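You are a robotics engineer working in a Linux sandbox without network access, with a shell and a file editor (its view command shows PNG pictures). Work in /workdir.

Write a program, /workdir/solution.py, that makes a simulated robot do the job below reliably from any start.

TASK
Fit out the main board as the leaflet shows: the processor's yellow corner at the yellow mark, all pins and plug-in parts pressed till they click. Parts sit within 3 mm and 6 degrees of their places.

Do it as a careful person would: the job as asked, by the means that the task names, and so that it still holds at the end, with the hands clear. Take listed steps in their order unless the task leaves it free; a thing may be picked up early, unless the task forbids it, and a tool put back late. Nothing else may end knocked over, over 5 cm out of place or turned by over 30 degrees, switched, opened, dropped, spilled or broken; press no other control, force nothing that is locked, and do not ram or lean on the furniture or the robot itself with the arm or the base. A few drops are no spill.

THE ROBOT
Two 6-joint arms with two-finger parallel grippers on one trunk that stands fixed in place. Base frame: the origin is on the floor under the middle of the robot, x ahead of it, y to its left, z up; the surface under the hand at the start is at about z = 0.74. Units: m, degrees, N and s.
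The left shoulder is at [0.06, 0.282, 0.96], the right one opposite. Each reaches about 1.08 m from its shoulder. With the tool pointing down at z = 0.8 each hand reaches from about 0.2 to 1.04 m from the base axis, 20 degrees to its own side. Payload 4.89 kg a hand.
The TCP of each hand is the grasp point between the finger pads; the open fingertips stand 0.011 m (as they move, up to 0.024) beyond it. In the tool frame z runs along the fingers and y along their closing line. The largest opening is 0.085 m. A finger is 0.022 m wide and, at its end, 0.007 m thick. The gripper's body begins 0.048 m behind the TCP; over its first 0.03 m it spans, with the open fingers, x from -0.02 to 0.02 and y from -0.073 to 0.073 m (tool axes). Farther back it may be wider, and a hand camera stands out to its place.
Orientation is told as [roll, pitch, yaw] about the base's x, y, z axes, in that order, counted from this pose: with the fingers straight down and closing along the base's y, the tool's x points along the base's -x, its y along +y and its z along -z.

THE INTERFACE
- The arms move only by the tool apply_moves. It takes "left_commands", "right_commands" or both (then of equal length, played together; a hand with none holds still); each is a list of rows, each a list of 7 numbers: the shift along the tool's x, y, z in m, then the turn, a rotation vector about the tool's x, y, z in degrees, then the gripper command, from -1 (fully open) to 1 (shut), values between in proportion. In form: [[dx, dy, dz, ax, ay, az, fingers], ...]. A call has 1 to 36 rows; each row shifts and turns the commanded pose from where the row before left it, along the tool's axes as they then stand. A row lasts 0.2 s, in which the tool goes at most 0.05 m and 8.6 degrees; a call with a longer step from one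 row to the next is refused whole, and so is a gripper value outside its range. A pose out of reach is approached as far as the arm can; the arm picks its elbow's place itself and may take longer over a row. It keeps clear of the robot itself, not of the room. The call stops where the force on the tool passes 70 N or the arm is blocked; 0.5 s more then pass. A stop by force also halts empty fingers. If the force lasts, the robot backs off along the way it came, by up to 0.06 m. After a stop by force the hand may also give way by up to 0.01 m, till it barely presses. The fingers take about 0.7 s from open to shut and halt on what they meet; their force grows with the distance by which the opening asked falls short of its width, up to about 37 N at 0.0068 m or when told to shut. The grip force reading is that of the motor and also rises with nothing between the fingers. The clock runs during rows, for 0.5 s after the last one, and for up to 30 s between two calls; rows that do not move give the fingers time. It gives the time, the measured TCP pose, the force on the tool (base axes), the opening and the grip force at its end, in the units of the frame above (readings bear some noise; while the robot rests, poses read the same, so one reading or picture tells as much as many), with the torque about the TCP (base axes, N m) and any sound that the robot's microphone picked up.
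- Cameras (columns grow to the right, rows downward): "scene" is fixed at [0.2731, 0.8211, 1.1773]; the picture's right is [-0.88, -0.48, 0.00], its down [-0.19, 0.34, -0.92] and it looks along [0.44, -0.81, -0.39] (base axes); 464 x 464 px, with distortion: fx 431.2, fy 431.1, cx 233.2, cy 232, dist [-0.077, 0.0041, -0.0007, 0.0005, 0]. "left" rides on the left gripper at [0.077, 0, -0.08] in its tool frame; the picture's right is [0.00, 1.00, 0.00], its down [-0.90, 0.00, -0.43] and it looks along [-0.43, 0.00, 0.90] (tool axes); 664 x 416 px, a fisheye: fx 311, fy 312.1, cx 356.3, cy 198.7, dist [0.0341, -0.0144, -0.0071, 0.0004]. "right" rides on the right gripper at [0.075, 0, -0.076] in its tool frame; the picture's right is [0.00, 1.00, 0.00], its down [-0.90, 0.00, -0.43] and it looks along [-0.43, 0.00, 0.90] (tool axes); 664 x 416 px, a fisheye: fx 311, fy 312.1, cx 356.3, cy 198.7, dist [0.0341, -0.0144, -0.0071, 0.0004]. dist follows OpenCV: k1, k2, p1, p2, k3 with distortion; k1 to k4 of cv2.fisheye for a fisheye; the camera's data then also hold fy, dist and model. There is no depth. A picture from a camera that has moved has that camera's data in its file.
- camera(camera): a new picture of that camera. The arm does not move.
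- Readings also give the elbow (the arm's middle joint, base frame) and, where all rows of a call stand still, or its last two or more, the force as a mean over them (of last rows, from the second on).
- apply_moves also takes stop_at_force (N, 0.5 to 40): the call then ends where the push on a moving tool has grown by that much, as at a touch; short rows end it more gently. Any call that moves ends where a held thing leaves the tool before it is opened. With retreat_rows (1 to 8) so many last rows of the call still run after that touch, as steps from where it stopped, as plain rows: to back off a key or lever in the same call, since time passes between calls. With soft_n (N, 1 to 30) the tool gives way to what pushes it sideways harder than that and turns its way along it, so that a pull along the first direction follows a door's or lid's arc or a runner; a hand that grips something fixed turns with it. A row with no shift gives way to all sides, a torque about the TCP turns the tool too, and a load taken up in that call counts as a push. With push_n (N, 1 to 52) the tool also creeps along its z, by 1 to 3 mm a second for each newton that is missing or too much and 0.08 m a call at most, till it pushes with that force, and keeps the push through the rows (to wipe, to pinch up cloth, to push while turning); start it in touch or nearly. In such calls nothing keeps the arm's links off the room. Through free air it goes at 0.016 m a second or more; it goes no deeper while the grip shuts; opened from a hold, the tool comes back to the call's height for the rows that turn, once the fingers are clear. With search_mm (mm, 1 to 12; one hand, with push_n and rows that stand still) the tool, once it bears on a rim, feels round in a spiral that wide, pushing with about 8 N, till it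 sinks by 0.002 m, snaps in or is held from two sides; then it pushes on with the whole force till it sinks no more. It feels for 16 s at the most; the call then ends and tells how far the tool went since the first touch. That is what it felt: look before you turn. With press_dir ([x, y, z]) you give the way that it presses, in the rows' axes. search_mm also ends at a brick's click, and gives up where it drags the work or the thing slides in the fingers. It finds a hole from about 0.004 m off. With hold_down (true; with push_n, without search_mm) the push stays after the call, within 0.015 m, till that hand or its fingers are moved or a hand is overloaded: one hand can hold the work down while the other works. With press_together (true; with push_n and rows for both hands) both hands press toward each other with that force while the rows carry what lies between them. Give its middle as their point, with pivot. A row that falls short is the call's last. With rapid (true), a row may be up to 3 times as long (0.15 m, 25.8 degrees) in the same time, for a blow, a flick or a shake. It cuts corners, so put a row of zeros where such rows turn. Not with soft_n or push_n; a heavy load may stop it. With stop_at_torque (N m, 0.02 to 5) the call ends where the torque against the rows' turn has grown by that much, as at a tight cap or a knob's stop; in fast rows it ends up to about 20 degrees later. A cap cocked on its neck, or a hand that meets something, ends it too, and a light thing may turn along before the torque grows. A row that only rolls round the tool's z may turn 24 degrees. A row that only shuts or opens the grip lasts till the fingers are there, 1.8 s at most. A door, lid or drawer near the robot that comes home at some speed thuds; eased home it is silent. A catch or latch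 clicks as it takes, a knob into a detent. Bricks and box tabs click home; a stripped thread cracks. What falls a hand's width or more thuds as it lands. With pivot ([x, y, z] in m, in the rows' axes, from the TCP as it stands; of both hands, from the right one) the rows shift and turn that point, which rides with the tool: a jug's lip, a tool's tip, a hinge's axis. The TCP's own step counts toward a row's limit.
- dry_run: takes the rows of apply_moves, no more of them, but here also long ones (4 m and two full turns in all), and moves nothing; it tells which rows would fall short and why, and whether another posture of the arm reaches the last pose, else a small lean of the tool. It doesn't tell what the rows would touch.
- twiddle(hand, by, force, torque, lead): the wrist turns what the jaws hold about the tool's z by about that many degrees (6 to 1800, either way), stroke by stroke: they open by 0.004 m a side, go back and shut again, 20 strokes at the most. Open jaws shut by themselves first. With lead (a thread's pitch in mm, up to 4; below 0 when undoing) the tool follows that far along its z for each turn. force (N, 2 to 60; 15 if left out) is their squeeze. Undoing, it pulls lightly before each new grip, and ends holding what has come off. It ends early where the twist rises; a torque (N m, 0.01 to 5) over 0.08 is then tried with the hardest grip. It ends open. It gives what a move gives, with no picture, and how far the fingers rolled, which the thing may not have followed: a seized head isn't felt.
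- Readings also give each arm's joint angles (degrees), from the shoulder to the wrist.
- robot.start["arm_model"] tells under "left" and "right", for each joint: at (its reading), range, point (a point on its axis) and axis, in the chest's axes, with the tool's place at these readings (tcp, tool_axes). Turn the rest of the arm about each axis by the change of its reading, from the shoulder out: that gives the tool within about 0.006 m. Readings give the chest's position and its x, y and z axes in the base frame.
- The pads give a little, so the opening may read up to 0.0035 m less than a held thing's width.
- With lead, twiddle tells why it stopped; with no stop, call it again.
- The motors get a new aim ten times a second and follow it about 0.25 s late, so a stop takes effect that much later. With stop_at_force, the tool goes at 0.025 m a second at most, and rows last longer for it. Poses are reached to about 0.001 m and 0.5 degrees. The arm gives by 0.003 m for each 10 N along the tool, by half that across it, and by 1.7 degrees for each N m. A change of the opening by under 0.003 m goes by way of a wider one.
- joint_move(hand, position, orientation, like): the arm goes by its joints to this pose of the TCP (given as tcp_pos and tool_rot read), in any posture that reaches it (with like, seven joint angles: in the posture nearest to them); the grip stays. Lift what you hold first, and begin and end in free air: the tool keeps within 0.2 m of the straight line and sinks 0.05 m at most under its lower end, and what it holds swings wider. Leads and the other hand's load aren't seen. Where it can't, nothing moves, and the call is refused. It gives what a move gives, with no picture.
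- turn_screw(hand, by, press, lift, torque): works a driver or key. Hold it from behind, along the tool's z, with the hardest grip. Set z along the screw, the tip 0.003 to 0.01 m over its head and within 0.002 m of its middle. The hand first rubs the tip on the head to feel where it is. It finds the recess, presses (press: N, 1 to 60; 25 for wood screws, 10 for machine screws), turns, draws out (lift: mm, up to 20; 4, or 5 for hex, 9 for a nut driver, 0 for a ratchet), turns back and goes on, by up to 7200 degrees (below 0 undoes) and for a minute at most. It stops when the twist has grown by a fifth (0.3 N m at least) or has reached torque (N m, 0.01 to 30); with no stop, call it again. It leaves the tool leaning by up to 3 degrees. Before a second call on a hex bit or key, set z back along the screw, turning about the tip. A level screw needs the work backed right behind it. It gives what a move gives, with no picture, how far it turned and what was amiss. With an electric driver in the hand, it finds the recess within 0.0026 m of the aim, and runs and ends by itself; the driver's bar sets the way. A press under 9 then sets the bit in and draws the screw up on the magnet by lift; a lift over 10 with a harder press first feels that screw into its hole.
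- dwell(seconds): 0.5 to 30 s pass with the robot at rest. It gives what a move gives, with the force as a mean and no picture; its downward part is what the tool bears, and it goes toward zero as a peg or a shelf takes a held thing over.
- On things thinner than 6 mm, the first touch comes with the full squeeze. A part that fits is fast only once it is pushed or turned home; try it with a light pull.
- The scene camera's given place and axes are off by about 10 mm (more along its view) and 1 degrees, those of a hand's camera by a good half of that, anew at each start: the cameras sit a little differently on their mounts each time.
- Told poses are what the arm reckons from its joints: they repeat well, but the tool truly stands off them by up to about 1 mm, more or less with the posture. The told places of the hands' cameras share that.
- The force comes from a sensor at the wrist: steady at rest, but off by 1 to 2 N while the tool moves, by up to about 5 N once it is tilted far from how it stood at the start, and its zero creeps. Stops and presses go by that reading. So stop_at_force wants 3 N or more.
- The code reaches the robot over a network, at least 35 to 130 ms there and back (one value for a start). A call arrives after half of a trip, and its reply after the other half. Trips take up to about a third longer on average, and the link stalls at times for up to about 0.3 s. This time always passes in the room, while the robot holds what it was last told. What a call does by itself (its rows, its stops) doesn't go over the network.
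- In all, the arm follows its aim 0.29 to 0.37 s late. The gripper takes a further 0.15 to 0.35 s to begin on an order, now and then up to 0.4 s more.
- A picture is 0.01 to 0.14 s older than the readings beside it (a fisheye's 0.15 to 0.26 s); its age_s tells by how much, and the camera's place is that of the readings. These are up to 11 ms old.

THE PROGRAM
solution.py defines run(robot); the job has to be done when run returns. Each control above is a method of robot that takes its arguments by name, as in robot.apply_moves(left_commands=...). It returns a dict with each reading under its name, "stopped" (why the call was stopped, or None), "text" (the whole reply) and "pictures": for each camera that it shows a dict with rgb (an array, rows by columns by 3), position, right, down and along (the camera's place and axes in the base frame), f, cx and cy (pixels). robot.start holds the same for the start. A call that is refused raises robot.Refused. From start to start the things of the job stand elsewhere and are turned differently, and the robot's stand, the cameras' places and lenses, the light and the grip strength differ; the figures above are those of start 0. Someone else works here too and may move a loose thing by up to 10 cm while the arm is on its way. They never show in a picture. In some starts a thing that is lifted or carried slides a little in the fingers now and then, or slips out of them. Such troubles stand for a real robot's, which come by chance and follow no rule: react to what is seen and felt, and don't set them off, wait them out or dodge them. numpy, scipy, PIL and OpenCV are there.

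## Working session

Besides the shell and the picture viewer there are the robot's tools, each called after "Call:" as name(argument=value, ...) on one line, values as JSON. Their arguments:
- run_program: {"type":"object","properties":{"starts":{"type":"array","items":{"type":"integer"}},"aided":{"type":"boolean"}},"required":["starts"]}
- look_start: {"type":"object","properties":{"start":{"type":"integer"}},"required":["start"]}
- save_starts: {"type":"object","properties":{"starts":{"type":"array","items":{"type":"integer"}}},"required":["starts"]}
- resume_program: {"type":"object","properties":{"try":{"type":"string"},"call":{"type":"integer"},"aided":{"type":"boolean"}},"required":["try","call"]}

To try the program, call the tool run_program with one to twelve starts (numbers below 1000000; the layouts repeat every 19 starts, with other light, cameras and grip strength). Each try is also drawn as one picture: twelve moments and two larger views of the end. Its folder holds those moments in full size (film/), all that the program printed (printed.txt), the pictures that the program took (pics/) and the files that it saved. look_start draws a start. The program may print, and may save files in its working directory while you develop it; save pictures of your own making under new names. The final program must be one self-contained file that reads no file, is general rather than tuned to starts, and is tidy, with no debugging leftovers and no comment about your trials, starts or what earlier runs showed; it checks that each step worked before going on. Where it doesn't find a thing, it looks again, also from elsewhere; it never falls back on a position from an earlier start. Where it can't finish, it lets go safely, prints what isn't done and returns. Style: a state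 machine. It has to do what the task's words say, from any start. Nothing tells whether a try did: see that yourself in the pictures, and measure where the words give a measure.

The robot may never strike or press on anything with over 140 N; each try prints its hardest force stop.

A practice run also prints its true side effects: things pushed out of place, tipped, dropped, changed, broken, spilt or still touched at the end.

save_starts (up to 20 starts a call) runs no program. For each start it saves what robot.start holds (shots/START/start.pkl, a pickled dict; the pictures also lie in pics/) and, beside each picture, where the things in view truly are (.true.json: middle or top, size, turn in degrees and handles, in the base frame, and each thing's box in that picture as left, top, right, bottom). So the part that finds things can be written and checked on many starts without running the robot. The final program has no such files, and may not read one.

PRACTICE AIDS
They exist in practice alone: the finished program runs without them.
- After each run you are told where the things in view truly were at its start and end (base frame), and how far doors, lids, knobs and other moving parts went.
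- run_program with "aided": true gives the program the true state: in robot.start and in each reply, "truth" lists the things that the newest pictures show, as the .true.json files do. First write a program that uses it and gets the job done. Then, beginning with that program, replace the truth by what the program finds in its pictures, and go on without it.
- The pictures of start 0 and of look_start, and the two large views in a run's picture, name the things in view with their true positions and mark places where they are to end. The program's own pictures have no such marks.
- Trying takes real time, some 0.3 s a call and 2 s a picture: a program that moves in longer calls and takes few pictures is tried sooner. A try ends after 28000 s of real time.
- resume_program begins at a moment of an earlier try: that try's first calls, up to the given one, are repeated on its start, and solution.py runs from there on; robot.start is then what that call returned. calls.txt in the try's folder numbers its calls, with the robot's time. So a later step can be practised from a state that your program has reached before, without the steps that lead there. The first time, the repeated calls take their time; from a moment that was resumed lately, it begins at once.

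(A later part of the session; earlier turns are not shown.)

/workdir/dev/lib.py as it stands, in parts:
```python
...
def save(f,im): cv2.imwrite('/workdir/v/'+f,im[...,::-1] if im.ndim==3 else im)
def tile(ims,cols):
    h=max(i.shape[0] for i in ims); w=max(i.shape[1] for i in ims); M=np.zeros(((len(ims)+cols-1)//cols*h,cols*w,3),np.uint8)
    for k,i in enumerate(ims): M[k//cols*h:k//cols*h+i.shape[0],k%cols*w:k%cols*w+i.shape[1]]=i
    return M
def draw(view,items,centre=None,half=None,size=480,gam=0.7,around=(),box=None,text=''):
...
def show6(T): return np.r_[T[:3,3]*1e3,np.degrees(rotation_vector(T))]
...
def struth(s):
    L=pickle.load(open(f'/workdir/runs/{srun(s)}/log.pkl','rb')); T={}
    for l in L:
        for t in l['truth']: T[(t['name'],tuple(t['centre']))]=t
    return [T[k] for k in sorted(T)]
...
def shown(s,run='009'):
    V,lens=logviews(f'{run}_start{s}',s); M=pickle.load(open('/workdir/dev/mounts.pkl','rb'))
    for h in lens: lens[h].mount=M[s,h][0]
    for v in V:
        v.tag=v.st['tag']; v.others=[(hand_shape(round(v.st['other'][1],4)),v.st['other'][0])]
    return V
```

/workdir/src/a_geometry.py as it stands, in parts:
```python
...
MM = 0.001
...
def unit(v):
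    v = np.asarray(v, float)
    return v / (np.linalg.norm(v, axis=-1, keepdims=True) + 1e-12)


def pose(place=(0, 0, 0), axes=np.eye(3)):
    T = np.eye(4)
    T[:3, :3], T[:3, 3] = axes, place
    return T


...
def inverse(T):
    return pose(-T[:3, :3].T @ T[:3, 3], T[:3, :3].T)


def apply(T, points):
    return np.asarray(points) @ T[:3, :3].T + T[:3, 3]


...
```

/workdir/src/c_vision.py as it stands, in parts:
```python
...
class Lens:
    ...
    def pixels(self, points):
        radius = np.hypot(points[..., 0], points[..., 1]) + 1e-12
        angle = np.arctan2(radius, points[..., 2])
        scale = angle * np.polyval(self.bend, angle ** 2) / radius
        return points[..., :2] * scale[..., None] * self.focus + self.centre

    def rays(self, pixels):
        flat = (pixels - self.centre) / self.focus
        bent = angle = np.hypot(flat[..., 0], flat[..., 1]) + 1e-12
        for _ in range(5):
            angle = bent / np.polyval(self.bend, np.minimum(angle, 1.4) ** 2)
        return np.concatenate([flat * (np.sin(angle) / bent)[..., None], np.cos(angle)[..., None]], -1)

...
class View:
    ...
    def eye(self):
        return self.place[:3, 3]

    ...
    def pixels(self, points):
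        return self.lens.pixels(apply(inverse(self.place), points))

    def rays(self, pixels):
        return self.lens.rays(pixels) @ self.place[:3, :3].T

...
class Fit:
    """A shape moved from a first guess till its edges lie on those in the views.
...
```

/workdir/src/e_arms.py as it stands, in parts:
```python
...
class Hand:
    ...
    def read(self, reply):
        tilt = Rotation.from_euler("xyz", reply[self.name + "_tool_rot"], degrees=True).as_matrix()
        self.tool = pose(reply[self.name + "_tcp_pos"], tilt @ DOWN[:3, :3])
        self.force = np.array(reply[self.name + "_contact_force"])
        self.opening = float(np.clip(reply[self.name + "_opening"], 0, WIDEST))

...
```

View /workdir/v/m.png

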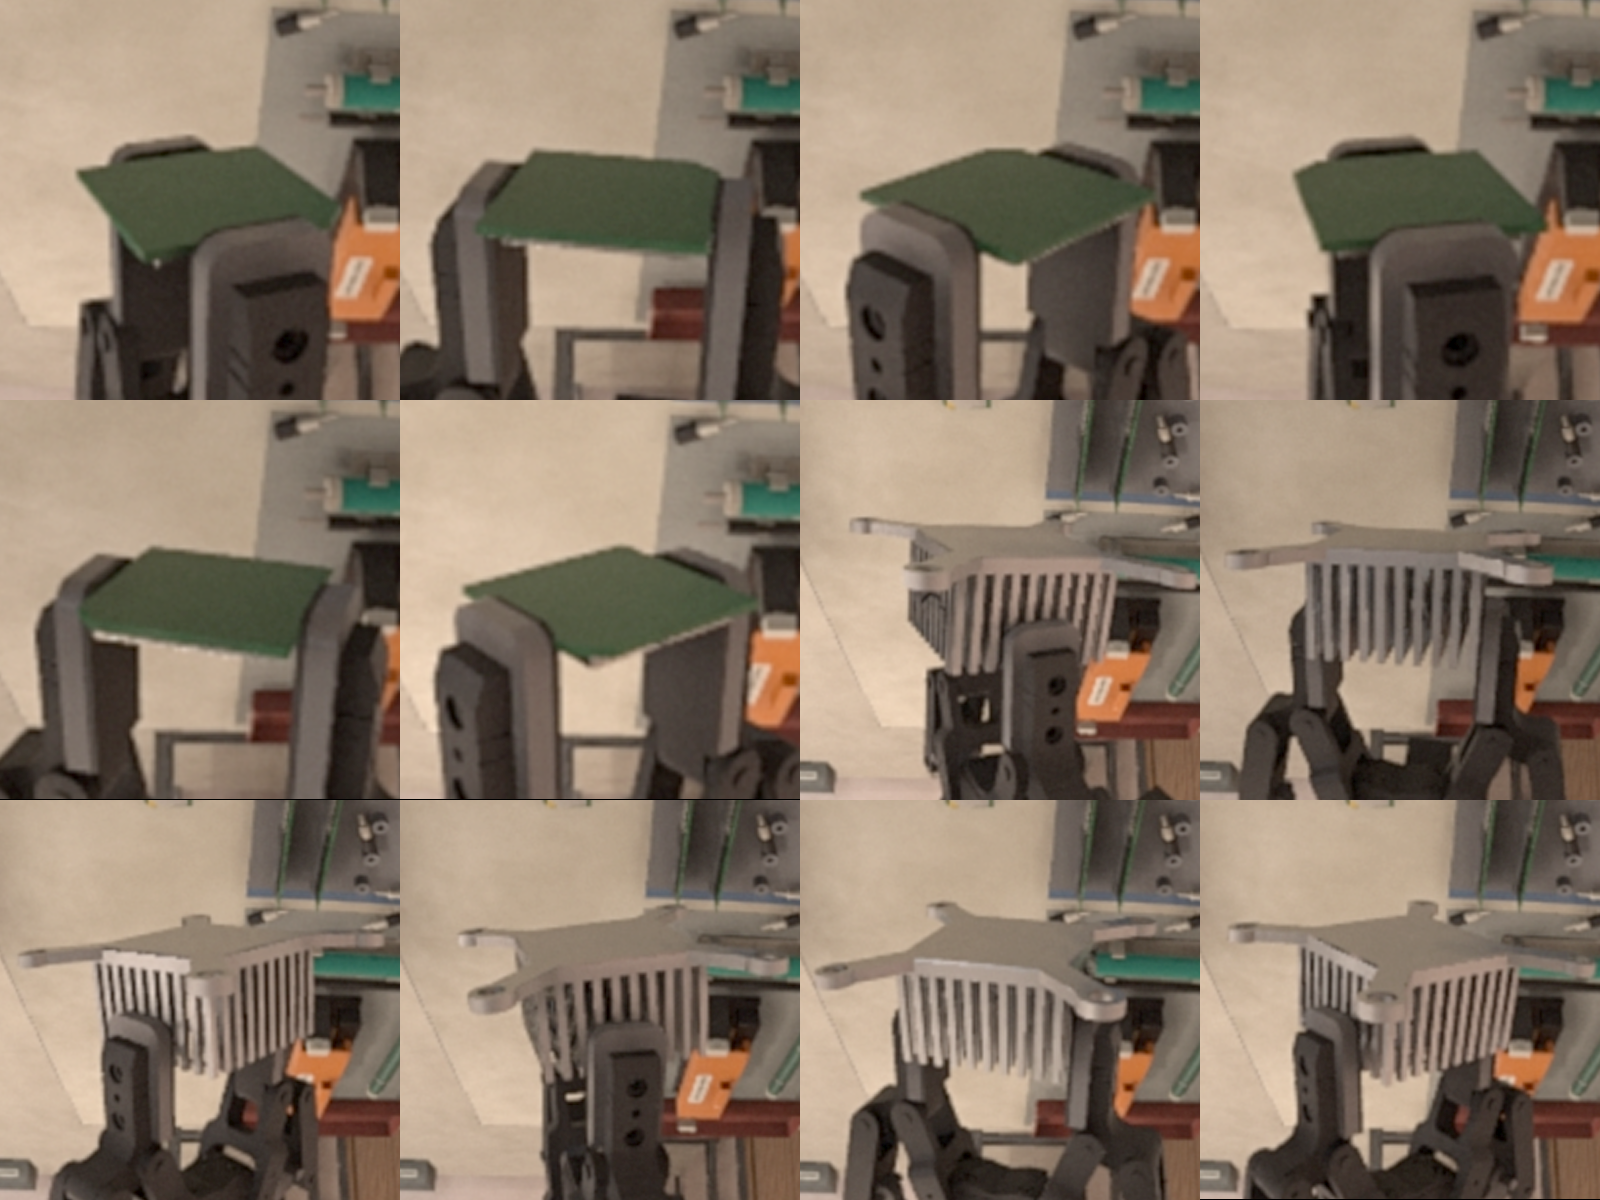

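View /workdir/start0/pics/000_scene.png

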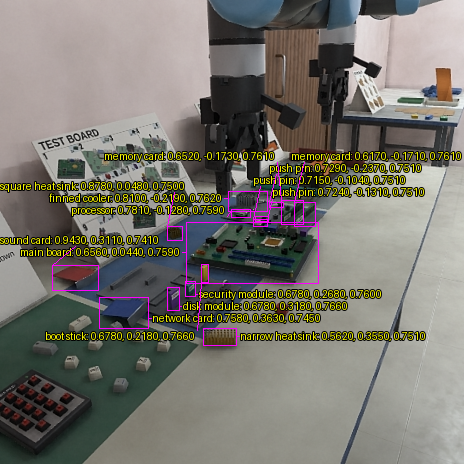

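```bash
cd /workdir && cat > /tmp/a.py <<'E'
exec(open('/workdir/dev/lib.py').read())
for s in (18,1):
    for t in struth(s): print({k:v for k,v in t.items() if k not in('box',)})
    print()
V=shown(18)
def crops(V,name,half=0.04,size=266,off=0.0):
    ims=[]
    for v in V:
        if v.tag==name+' show':
            H=v.others[0][1]; ims.append(draw(v,[],apply(H,(0,0,off)),half,size))
    return ims
V1=shown(1)
save('m.png',tile(crops(V,'square',0.026,off=0.02)+crops(V,'narrow',0.033,off=0.02)+crops(V,'switch',0.018,off=0.025)+crops(V,'buzzer',0.018,off=0.025)+crops(V1,'pin',0.026,off=0.035),6))
E
python3 /tmp/a.py
```

```text
{'name': 'boot stick', 'centre': [0.578, 0.218, 0.766], 'size': [0.016, 0.008, 0.04], 'yaw': -90.0, 'tilt': 0, 'foot_top_z': [0.746, 0.786]}
{'name': 'disk module', 'centre': [0.578, 0.318, 0.766], 'size': [0.024, 0.007, 0.04], 'yaw': -90.0, 'tilt': 0, 'foot_top_z': [0.746, 0.786]}
{'name': 'finned cooler', 'centre': [0.749, -0.223, 0.761], 'size': [0.087, 0.087, 0.034], 'yaw': 7.0, 'tilt': 4, 'foot_top_z': [0.74, 0.781]}
{'name': 'main board', 'centre': [0.659, 0.047, 0.759], 'size': [0.244, 0.206, 0.038], 'yaw': -91.0, 'tilt': 0, 'foot_top_z': [0.74, 0.778]}
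{'name': 'memory card', 'centre': [0.514, -0.187, 0.761], 'size': [0.133, 0.004, 0.031], 'yaw': -89.0, 'tilt': 0, 'foot_top_z': [0.746, 0.777]}
{'name': 'memory card', 'centre': [0.549, -0.186, 0.761], 'size': [0.133, 0.004, 0.031], 'yaw': -89.0, 'tilt': 0, 'foot_top_z': [0.746, 0.777]}
{'name': 'narrow heat sink', 'centre': [0.82, 0.33, 0.751], 'size': [0.014, 0.05, 0.022], 'yaw': -177.0, 'tilt': 0, 'foot_top_z': [0.74, 0.762]}
{'name': 'network card', 'centre': [0.672, 0.267, 0.778], 'size': [0.018, 0.075, 0.064], 'yaw': 180.0, 'tilt': 2, 'foot_top_z': [0.746, 0.81]}
{'name': 'processor', 'centre': [0.675, -0.131, 0.759], 'size': [0.038, 0.038, 0.005], 'yaw': 1.0, 'tilt': 0, 'foot_top_z': [0.757, 0.762]}
{'name': 'push pin', 'centre': [0.513, -0.297, 0.746], 'size': [0.013, 0.013, 0.042], 'yaw': -61.0, 'tilt': 90, 'foot_top_z': [0.74, 0.753]}
{'name': 'push pin', 'centre': [0.583, -0.176, 0.751], 'size': [0.013, 0.013, 0.042], 'yaw': 24.0, 'tilt': 90, 'foot_top_z': [0.745, 0.758]}
{'name': 'push pin', 'centre': [0.627, -0.3, 0.746], 'size': [0.013, 0.013, 0.042], 'yaw': 120.0, 'tilt': 90, 'foot_top_z': [0.74, 0.753]}
{'name': 'push pin', 'centre': [0.629, -0.248, 0.751], 'size': [0.013, 0.013, 0.042], 'yaw': 94.0, 'tilt': 90, 'foot_top_z': [0.745, 0.758]}
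{'name': 'security module', 'centre': [0.578, 0.268, 0.76], 'size': [0.02, 0.007, 0.028], 'yaw': -90.0, 'tilt': 0, 'foot_top_z': [0.746, 0.774]}
{'name': 'sound card', 'centre': [0.716, 0.321, 0.749], 'size': [0.018, 0.099, 0.064], 'yaw': 109.0, 'tilt': 90, 'foot_top_z': [0.74, 0.758]}
{'name': 'square heat sink', 'centre': [0.428, 0.139, 0.75], 'size': [0.028, 0.028, 0.02], 'yaw': -61.0, 'tilt': 0, 'foot_top_z': [0.74, 0.76]}

{'name': 'boot stick', 'centre': [0.587, 0.216, 0.766], 'size': [0.016, 0.008, 0.04], 'yaw': -90.0, 'tilt': 0, 'foot_top_z': [0.746, 0.786]}
{'name': 'disk module', 'centre': [0.586, 0.316, 0.766], 'size': [0.024, 0.007, 0.04], 'yaw': -90.0, 'tilt': 0, 'foot_top_z': [0.746, 0.786]}
{'name': 'finned cooler', 'centre': [0.683, -0.272, 0.761], 'size': [0.087, 0.087, 0.034], 'yaw': 0.0, 'tilt': 5, 'foot_top_z': [0.74, 0.782]}
{'name': 'main board', 'centre': [0.579, 0.036, 0.759], 'size': [0.244, 0.206, 0.038], 'yaw': -92.0, 'tilt': 0, 'foot_top_z': [0.74, 0.778]}
{'name': 'memory card', 'centre': [0.54, -0.182, 0.761], 'size': [0.133, 0.004, 0.031], 'yaw': -90.0, 'tilt': 0, 'foot_top_z': [0.746, 0.777]}
{'name': 'memory card', 'centre': [0.575, -0.183, 0.761], 'size': [0.133, 0.004, 0.031], 'yaw': -90.0, 'tilt': 0, 'foot_top_z': [0.746, 0.777]}
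{'name': 'narrow heat sink', 'centre': [0.625, 0.349, 0.755], 'size': [0.014, 0.05, 0.022], 'yaw': 152.0, 'tilt': 10, 'foot_top_z': [0.74, 0.77]}
{'name': 'network card', 'centre': [0.713, 0.204, 0.75], 'size': [0.018, 0.075, 0.064], 'yaw': 148.0, 'tilt': 81, 'foot_top_z': [0.734, 0.766]}
{'name': 'processor', 'centre': [0.703, -0.132, 0.759], 'size': [0.038, 0.038, 0.005], 'yaw': 0.0, 'tilt': 0, 'foot_top_z': [0.757, 0.762]}
{'name': 'push pin', 'centre': [0.504, -0.155, 0.747], 'size': [0.013, 0.013, 0.042], 'yaw': -71.0, 'tilt': 91, 'foot_top_z': [0.74, 0.754]}
{'name': 'push pin', 'centre': [0.604, -0.224, 0.751], 'size': [0.013, 0.013, 0.042], 'yaw': -53.0, 'tilt': 90, 'foot_top_z': [0.745, 0.758]}
{'name': 'push pin', 'centre': [0.618, -0.126, 0.766], 'size': [0.013, 0.013, 0.042], 'yaw': 90.0, 'tilt': 0, 'foot_top_z': [0.745, 0.787]}
{'name': 'push pin', 'centre': [0.654, -0.161, 0.751], 'size': [0.013, 0.013, 0.042], 'yaw': -138.0, 'tilt': 90, 'foot_top_z': [0.745, 0.758]}
{'name': 'security module', 'centre': [0.587, 0.266, 0.76], 'size': [0.02, 0.007, 0.028], 'yaw': -90.0, 'tilt': 0, 'foot_top_z': [0.746, 0.774]}
{'name': 'sound card', 'centre': [0.771, 0.335, 0.742], 'size': [0.018, 0.099, 0.064], 'yaw': -56.0, 'tilt': 90, 'foot_top_z': [0.727, 0.758]}
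{'name': 'square heat sink', 'centre': [0.759, 0.012, 0.75], 'size': [0.028, 0.028, 0.02], 'yaw': -30.0, 'tilt': 0, 'foot_top_z': [0.74, 0.76]}
```

View /workdir/v/m.png

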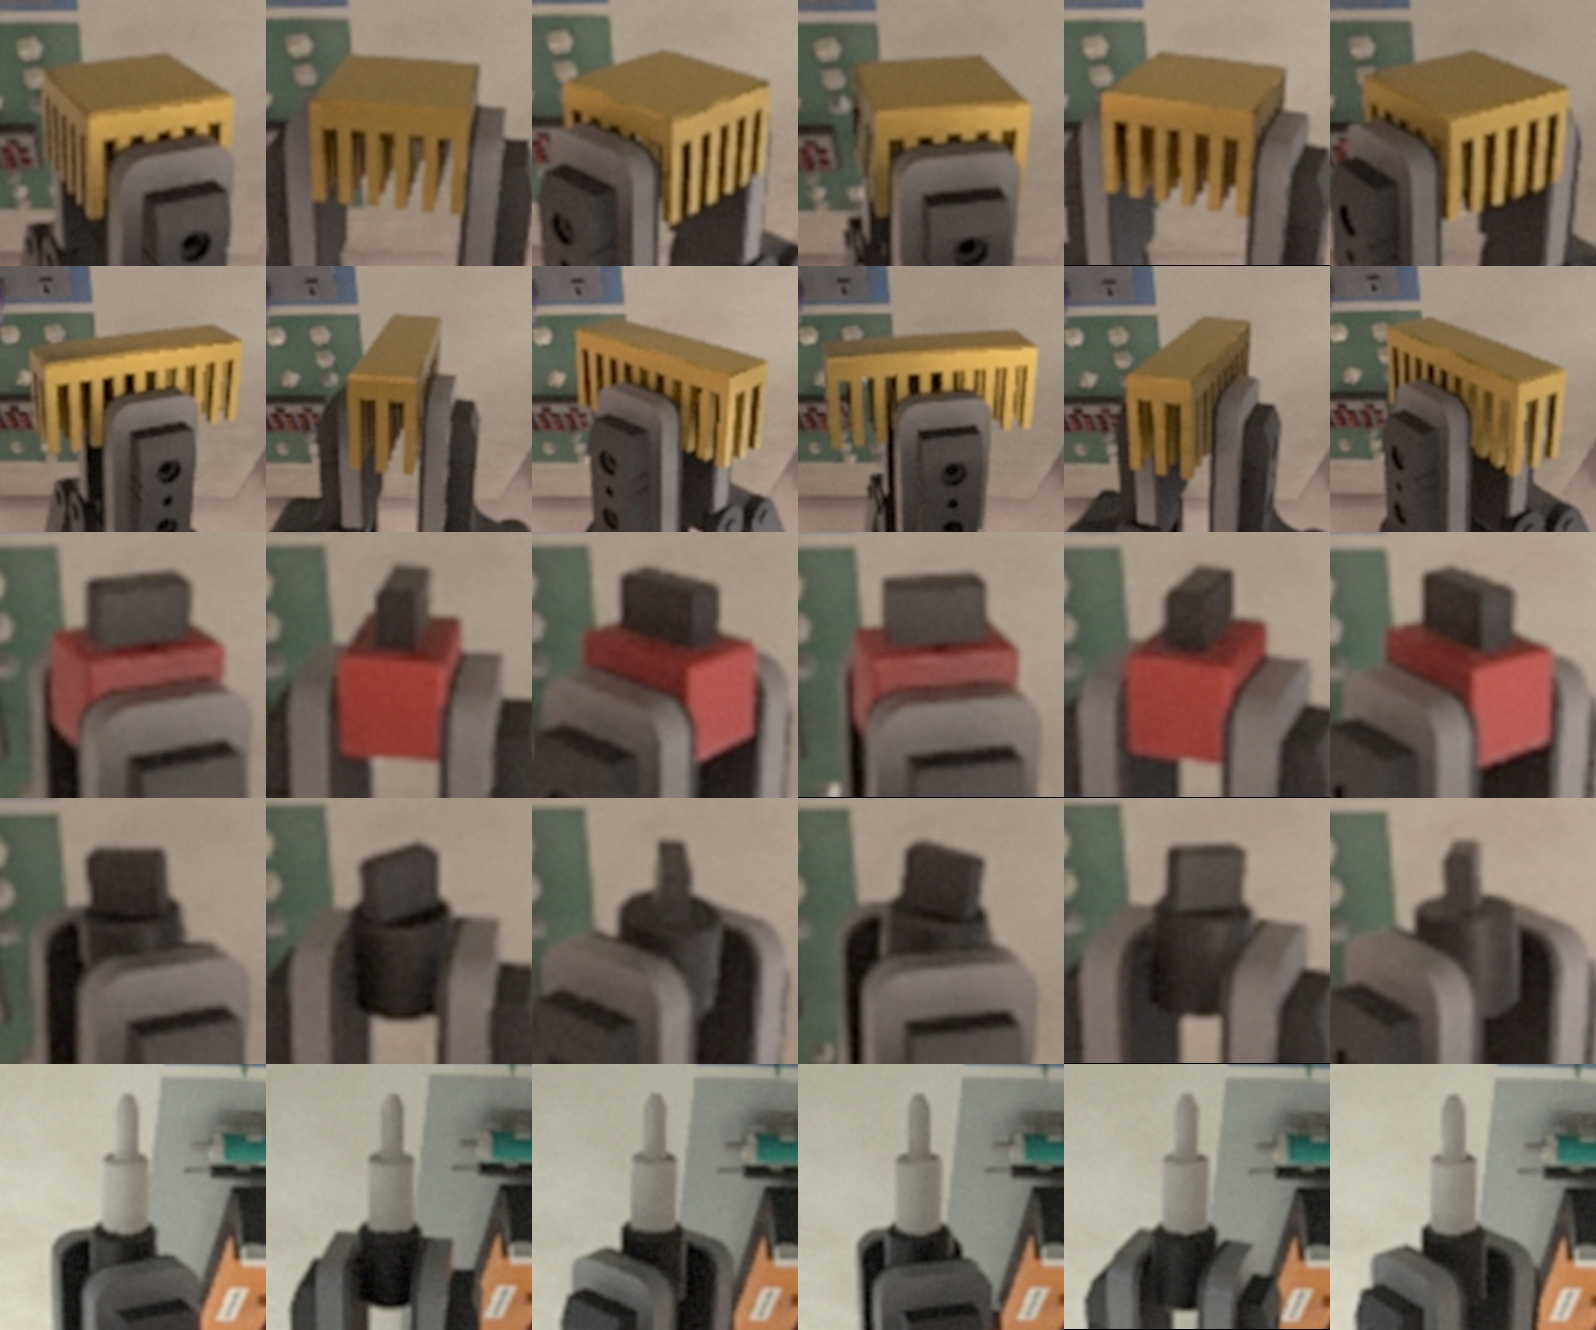

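```bash
cd /workdir && cat >> dev/lib.py <<'E'
def rectv(v,T,xr,yr,res,step=10,gam=0.7,text=''):
    """plane z=0 of T; x right, y up; ranges mm"""
    xs=np.arange(xr[0],xr[1],res)+res/2; ys=np.arange(yr[1],yr[0],-res)-res/2
    u,w=np.meshgrid(xs,ys); P=apply(T,np.dstack([u,w,0*u])*MM)
    vs=v if isinstance(v,list) else [v]
    im=np.mean([cv2.remap(q.rgb,q.pixels(P).astype(np.float32),None,cv2.INTER_CUBIC) for q in vs],0)
    im=(255*(im/255.)**gam).astype(np.uint8); ov=im.copy(); H,W=im.shape[:2]
    if step:
      for k in range(-60,60):
        x=int(round((k*step-xr[0])/res-.5)); y=int(round((yr[1]-k*step)/res-.5))
        if 0<=x<W: cv2.line(ov,(x,0),(x,H),(255,255,0),1); cv2.putText(im,'%d'%(k*step),(x+2,12),0,0.4,(0,255,255),1)
        if 0<=y<H: cv2.line(ov,(0,y),(W,y),(255,255,0),1); cv2.putText(im,'%d'%(k*step),(2,y-2),0,0.4,(0,255,255),1)
    im=cv2.addWeighted(im,0.85,ov,0.15,0); cv2.putText(im,text,(3,H-5),0,0.5,(255,255,0),1)
    return im
def handfix(v):
    """the other hand's true pose in this view, by its fingers"""
    sh,H=v.others[0]; o=v.others; v.others=[]
    f=Fit(sh,H,[v],(2,2,2,.5,.5,.5),reaches=(5,3,2),centre=H[:3,3]); v.others=[(sh,f.pose)]; return f
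E
cat > /tmp/a.py <<'E'
exec(open('/workdir/dev/lib.py').read())
ims=[]
for s,name in ((4,'sound'),(5,'network')):
  V=shown(s)
  for v in V:
    if v.tag==name+' show':
        f=handfix(v); H=f.pose; print(name,show6(inverse(H)@f.pose)[:3],f.score,apply(inverse(H),v.eye)*1e3)
        ims.append(draw(v,[],apply(H,(0,0,0.02)),0.065,400))
save('m.png',tile(ims,4))
E
python3 /tmp/a.py
```

```text
sound [0. 0. 0.] 0.37167008706355376 [ 70.73 163.9   82.4 ]
sound [0. 0. 0.] 0.5516725250313268 [175.12  32.57  84.09]
sound [0. 0. 0.] 0.45409124682491836 [ 121.72 -131.82   81.54]
sound [0. 0. 0.] 0.46633611967225364 [ -43.79 -171.92   84.34]
sound [0. 0. 0.] 0.32987547577969173 [-169.11  -57.87   84.21]
sound [0. 0. 0.] 0.4467611194640398 [-140.26  111.68   81.9 ]
network [0. 0. 0.] 0.4217808823339322 [ 73.13 168.74  83.11]
network [0. 0. 0.] 0.6237200023638356 [181.91  31.37  82.62]
network [0. 0. 0.] 0.5454241998541811 [ 123.79 -136.51   82.63]
network [0. 0. 0.] 0.4615500433339845 [ -45.47 -177.3    83.41]
network [0. 0. 0.] 0.41391755757872345 [-174.19  -58.99   82.85]
network [0. 0. 0.] 0.4828784187097705 [-144.73  114.92   82.76]
```

View /workdir/v/m.png

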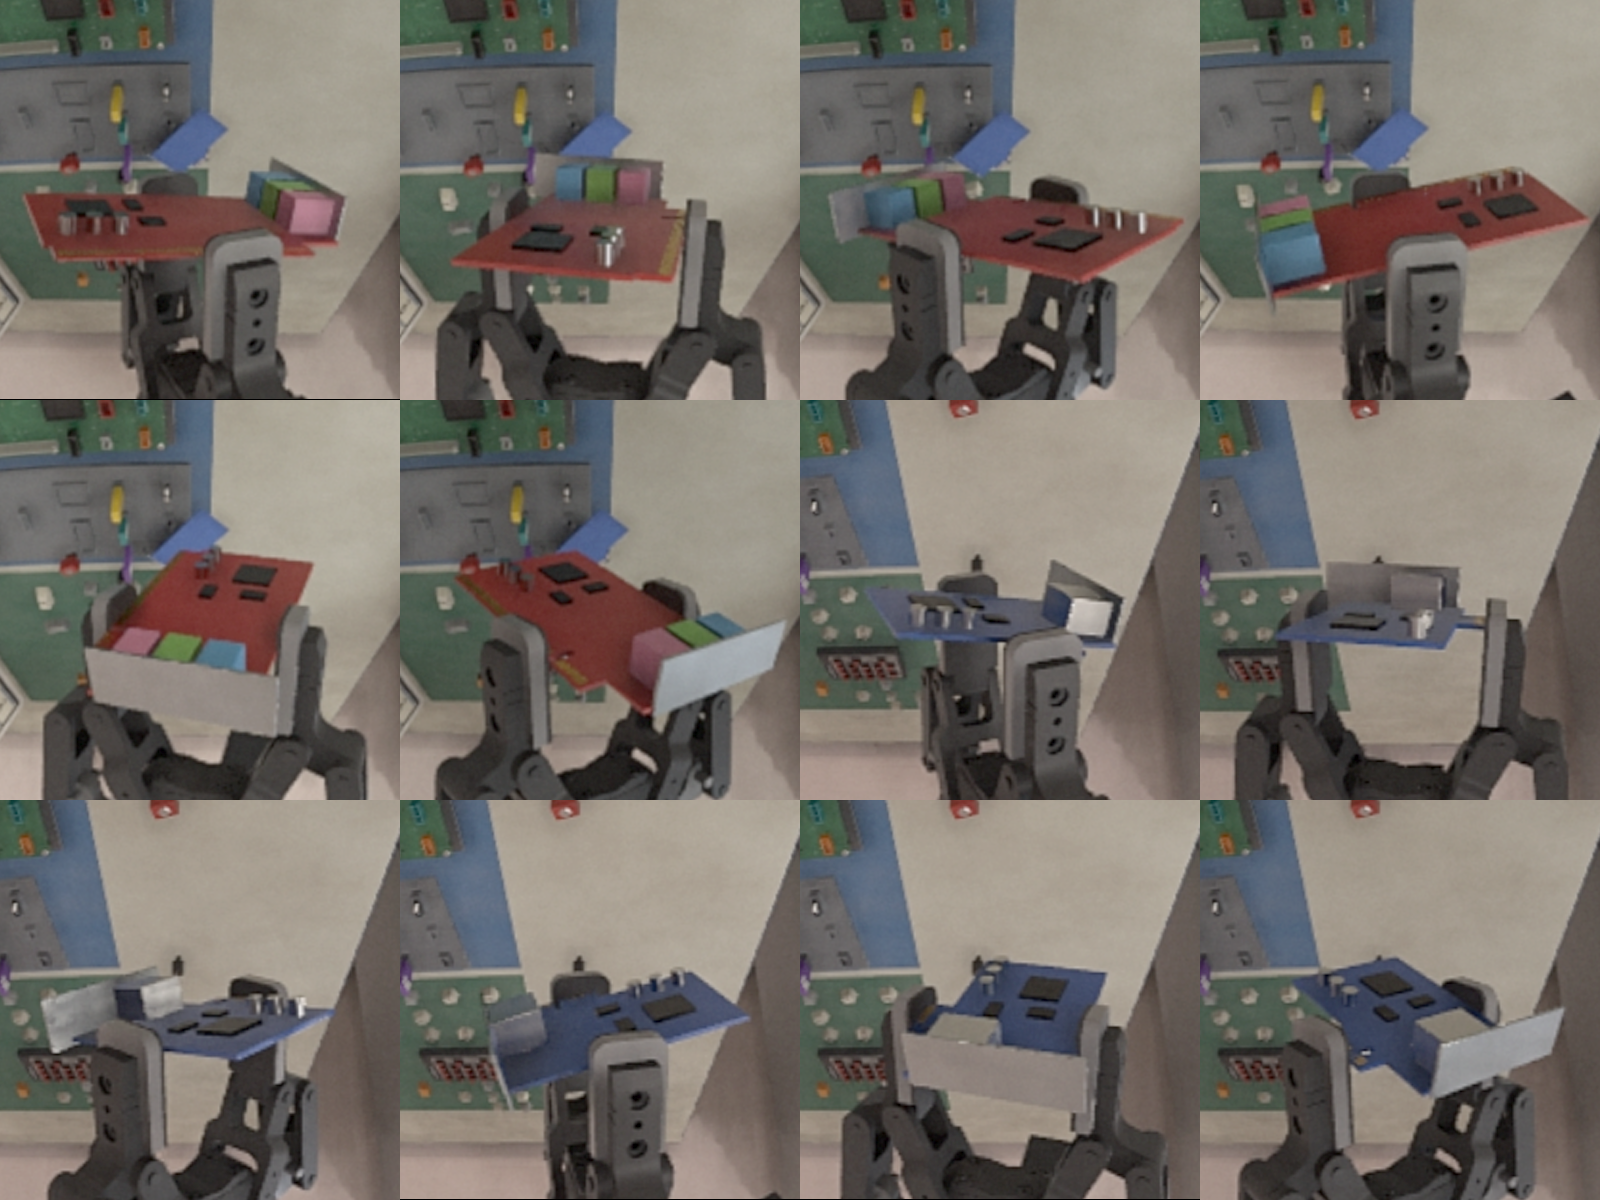

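```bash
cd /workdir && cat >> dev/lib.py <<'E'
def tri(vs,pts,off,half,size):
    """pts: {index:(u,v) within crop}; gives point in the holder's tool frame, mm"""
    A=np.zeros((3,3)); b=np.zeros(3); R=[]
    for i,(u,w) in pts.items():
        v=vs[i]; H=v.others[0][1]; C=apply(H,(0,0,off)); c=v.pixels(C); r=half/np.linalg.norm(C-v.eye)*v.lens.focus[0]
        d=v.rays(c-r+np.array([u%size,w%size])*2*r/size)@H[:3,:3]; e=apply(inverse(H),v.eye); P=np.eye(3)-np.outer(d,d); A+=P; b+=P@e; R.append((P,e))
    p=np.linalg.solve(A,b); return p*1e3, max(np.linalg.norm(P@(p-e)) for P,e in R)*1e3
def showviews(s,name):
    vs=[v for v in shown(s) if v.tag==name+' show']
    for v in vs: handfix(v)
    return vs
E
cat > /tmp/a.py <<'E'
exec(open('/workdir/dev/lib.py').read())
S=showviews(4,'sound'); N=showviews(5,'network')
t=lambda vs,p: tri(vs,p,0.02,0.065,400)
a=t(S,{0:(23,195),1:(452,263),2:(1083,279),3:(1587,217),4:(313,563),5:(578,551)}) # far top corner
b=t(S,{0:(41,247),2:(1184,219),3:(1524,171),5:(457,577)}) # far bottom shoulder
c=t(S,{3:(1273,293),4:(276,676)})
d=t(S,{5:(652,710),0:(338,241)})
print(a,b,c,d)
n1=t(N,{0:(864,588),1:(1278,635),2:(238,1058),3:(749,1016),4:(1106,973),5:(1393,957)})
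n2=t(N,{0:(898,637),1:(1444,647),2:(333,1012),5:(1293,977)})
n3=t(N,{3:(507,1090),4:(1087,1060)}); n4=t(N,{5:(1429,1092),0:(1116,643)})
print(n1,n2,n3,n4)
ims=[]
for vs,(a,b,c) in ((S,(a,b,d)),(N,(n1,n2,n4))):
    a,b,c=a[0],b[0],c[0]; ey=unit(c-b); ez=unit(a-b); ex=unit(np.cross(ey,ez)); ez=np.cross(ex,ey)
    P=pose(b*MM,np.column_stack([ey,ez,ex])); print(P)
    for k in (0,1,2,3,4,5):
        ims.append(rectv(vs[k],vs[k].others[0][1]@P,(-10,110),(-15,65),0.225))
save('m.png',tile(ims,3))
E
python3 /tmp/a.py
```

```text
(array([ 52.88, -28.66,  20.86]), np.float64(1.1530527911570152)) (array([54.51, 23.57, 21.05]), np.float64(1.742700381233206)) (array([-42.09, -35.78,  14.76]), np.float64(3.918324048023561)) (array([-44.2 ,  17.07,   5.49]), np.float64(0.16244560731849025))
(array([ 38.78, -27.91,  21.39]), np.float64(0.8924272128396589)) (array([38.83, 17.96, 21.37]), np.float64(1.456325993711806)) (array([-33.93, -36.73,  14.91]), np.float64(3.842056711896215)) (array([-34.48,  17.44,   6.22]), np.float64(0.00011334610204466998))
[[-0.99  0.06 -0.16  0.05]
 [-0.06 -1.    0.    0.02]
 [-0.16  0.01  0.99  0.02]
 [ 0.    0.    0.    1.  ]]
[[-0.98  0.01 -0.2   0.04]
 [-0.01 -1.    0.    0.02]
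 [-0.2   0.    0.98  0.02]
 [ 0.    0.    0.    1.  ]]
```

View /workdir/v/m.png

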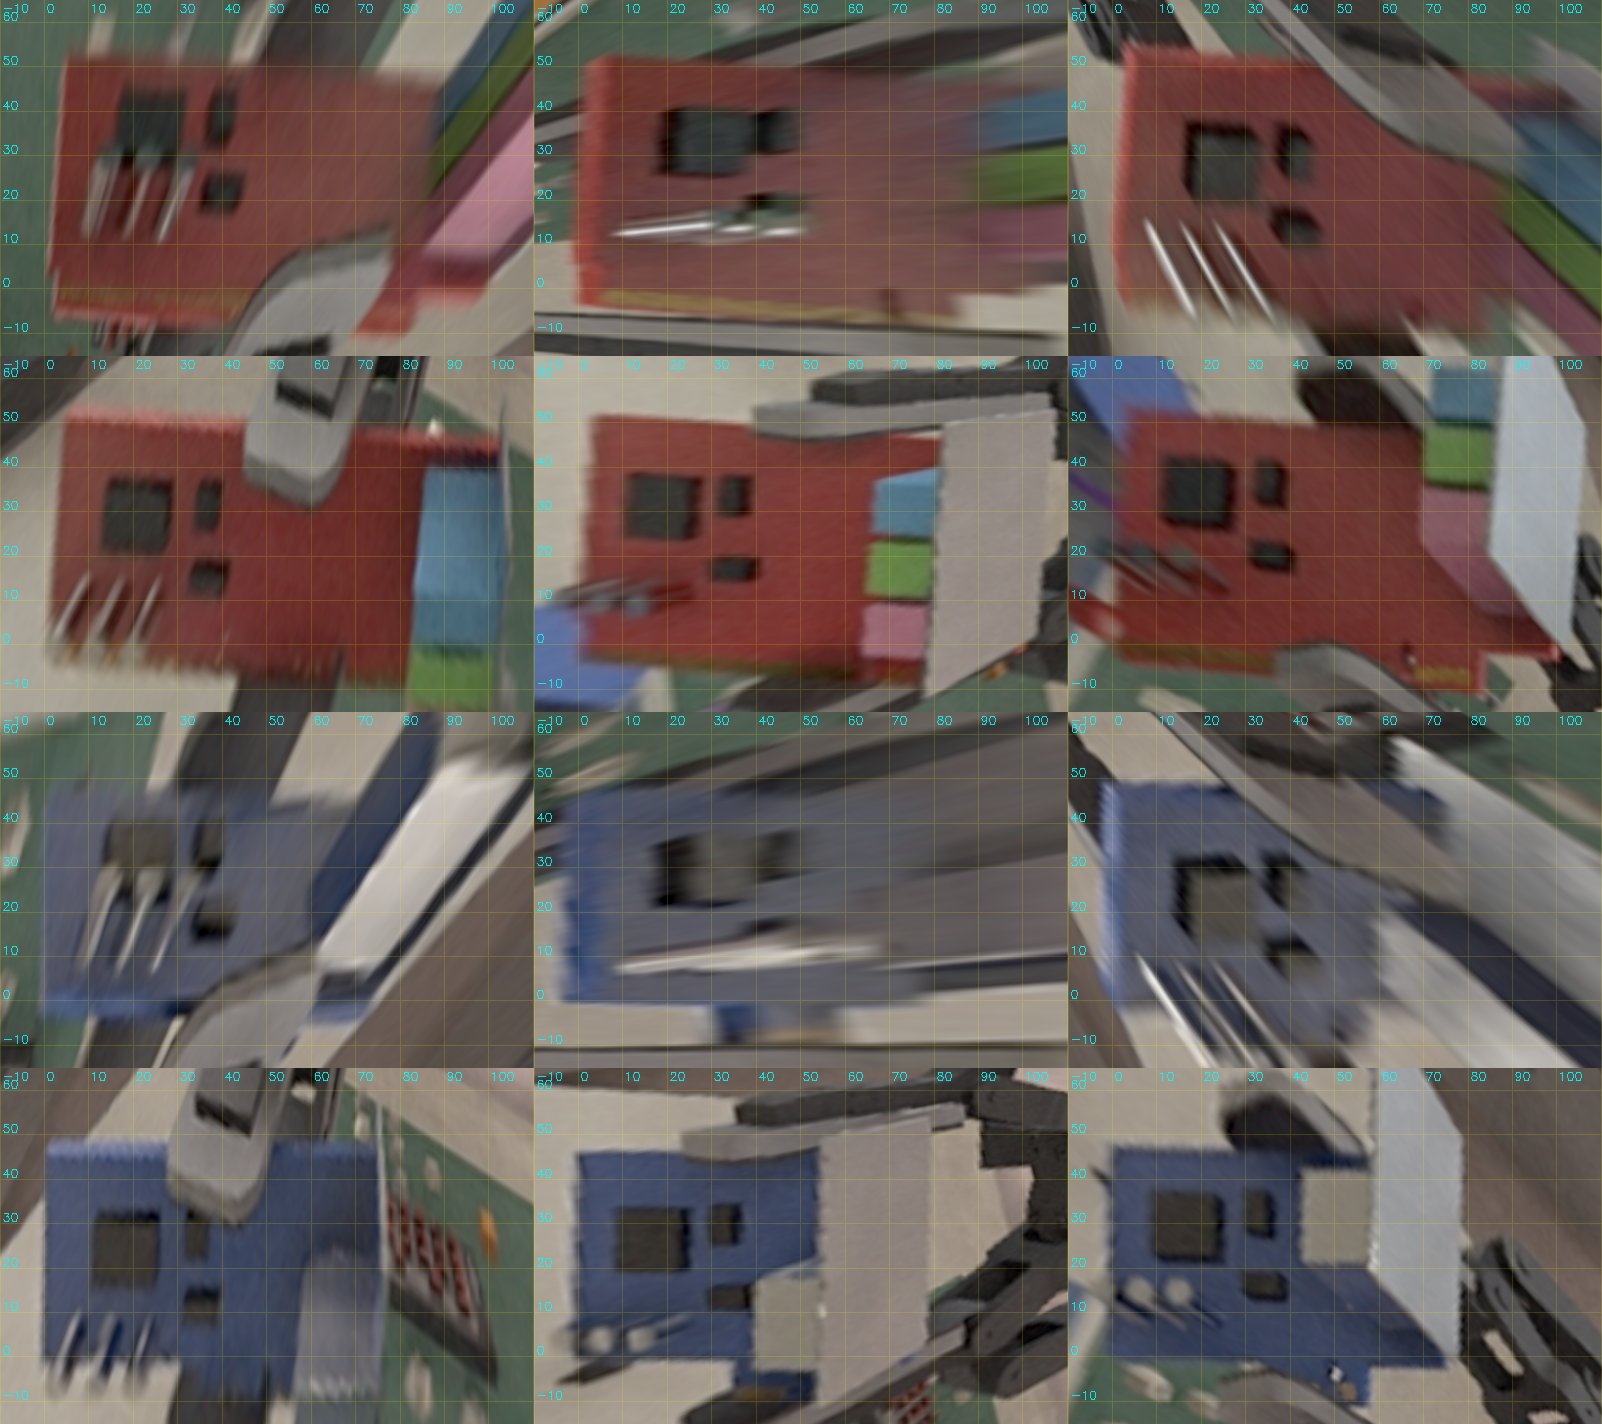

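```bash
cd /workdir && cat > /tmp/a.py <<'E'
exec(open('/workdir/dev/lib.py').read())
ims=[]
def plane(y,sg): # looking from side sg*y; up = -z tool
    return pose((0,y*sg*MM,0),np.column_stack([X*sg,-Z,np.cross(X*sg,-Z)]))
for name,y in (('disk',3.2),('security',3.2),('boot',4),('cell',1.6)):
    vs=showviews(1,name)
    for k in (0,2,3,5):
        v=vs[k]; H=v.others[0][1]; e=apply(inverse(H),v.eye); sg=np.sign(e[1])
        ims.append(rectv(v,H@plane(y if k in(0,3) else 1,sg),(-20,20),(-57,-5),0.133,step=5,text=f'{name} {k} {sg}'))
save('m.png',tile(ims,6))
vs=showviews(18,'memory'); ims=[]
for k in (0,2,3,5):
    v=vs[k]; H=v.others[0][1]; e=apply(inverse(H),v.eye); sg=np.sign(e[1])
    ims.append(rectv(v,H@plane(1,sg),(-75,75),(-50,-5),0.12,step=5,text=f'{k} {sg}'))
save('m2.png',tile(ims,1))
E
python3 /tmp/a.py
```

```text
(no output)
```

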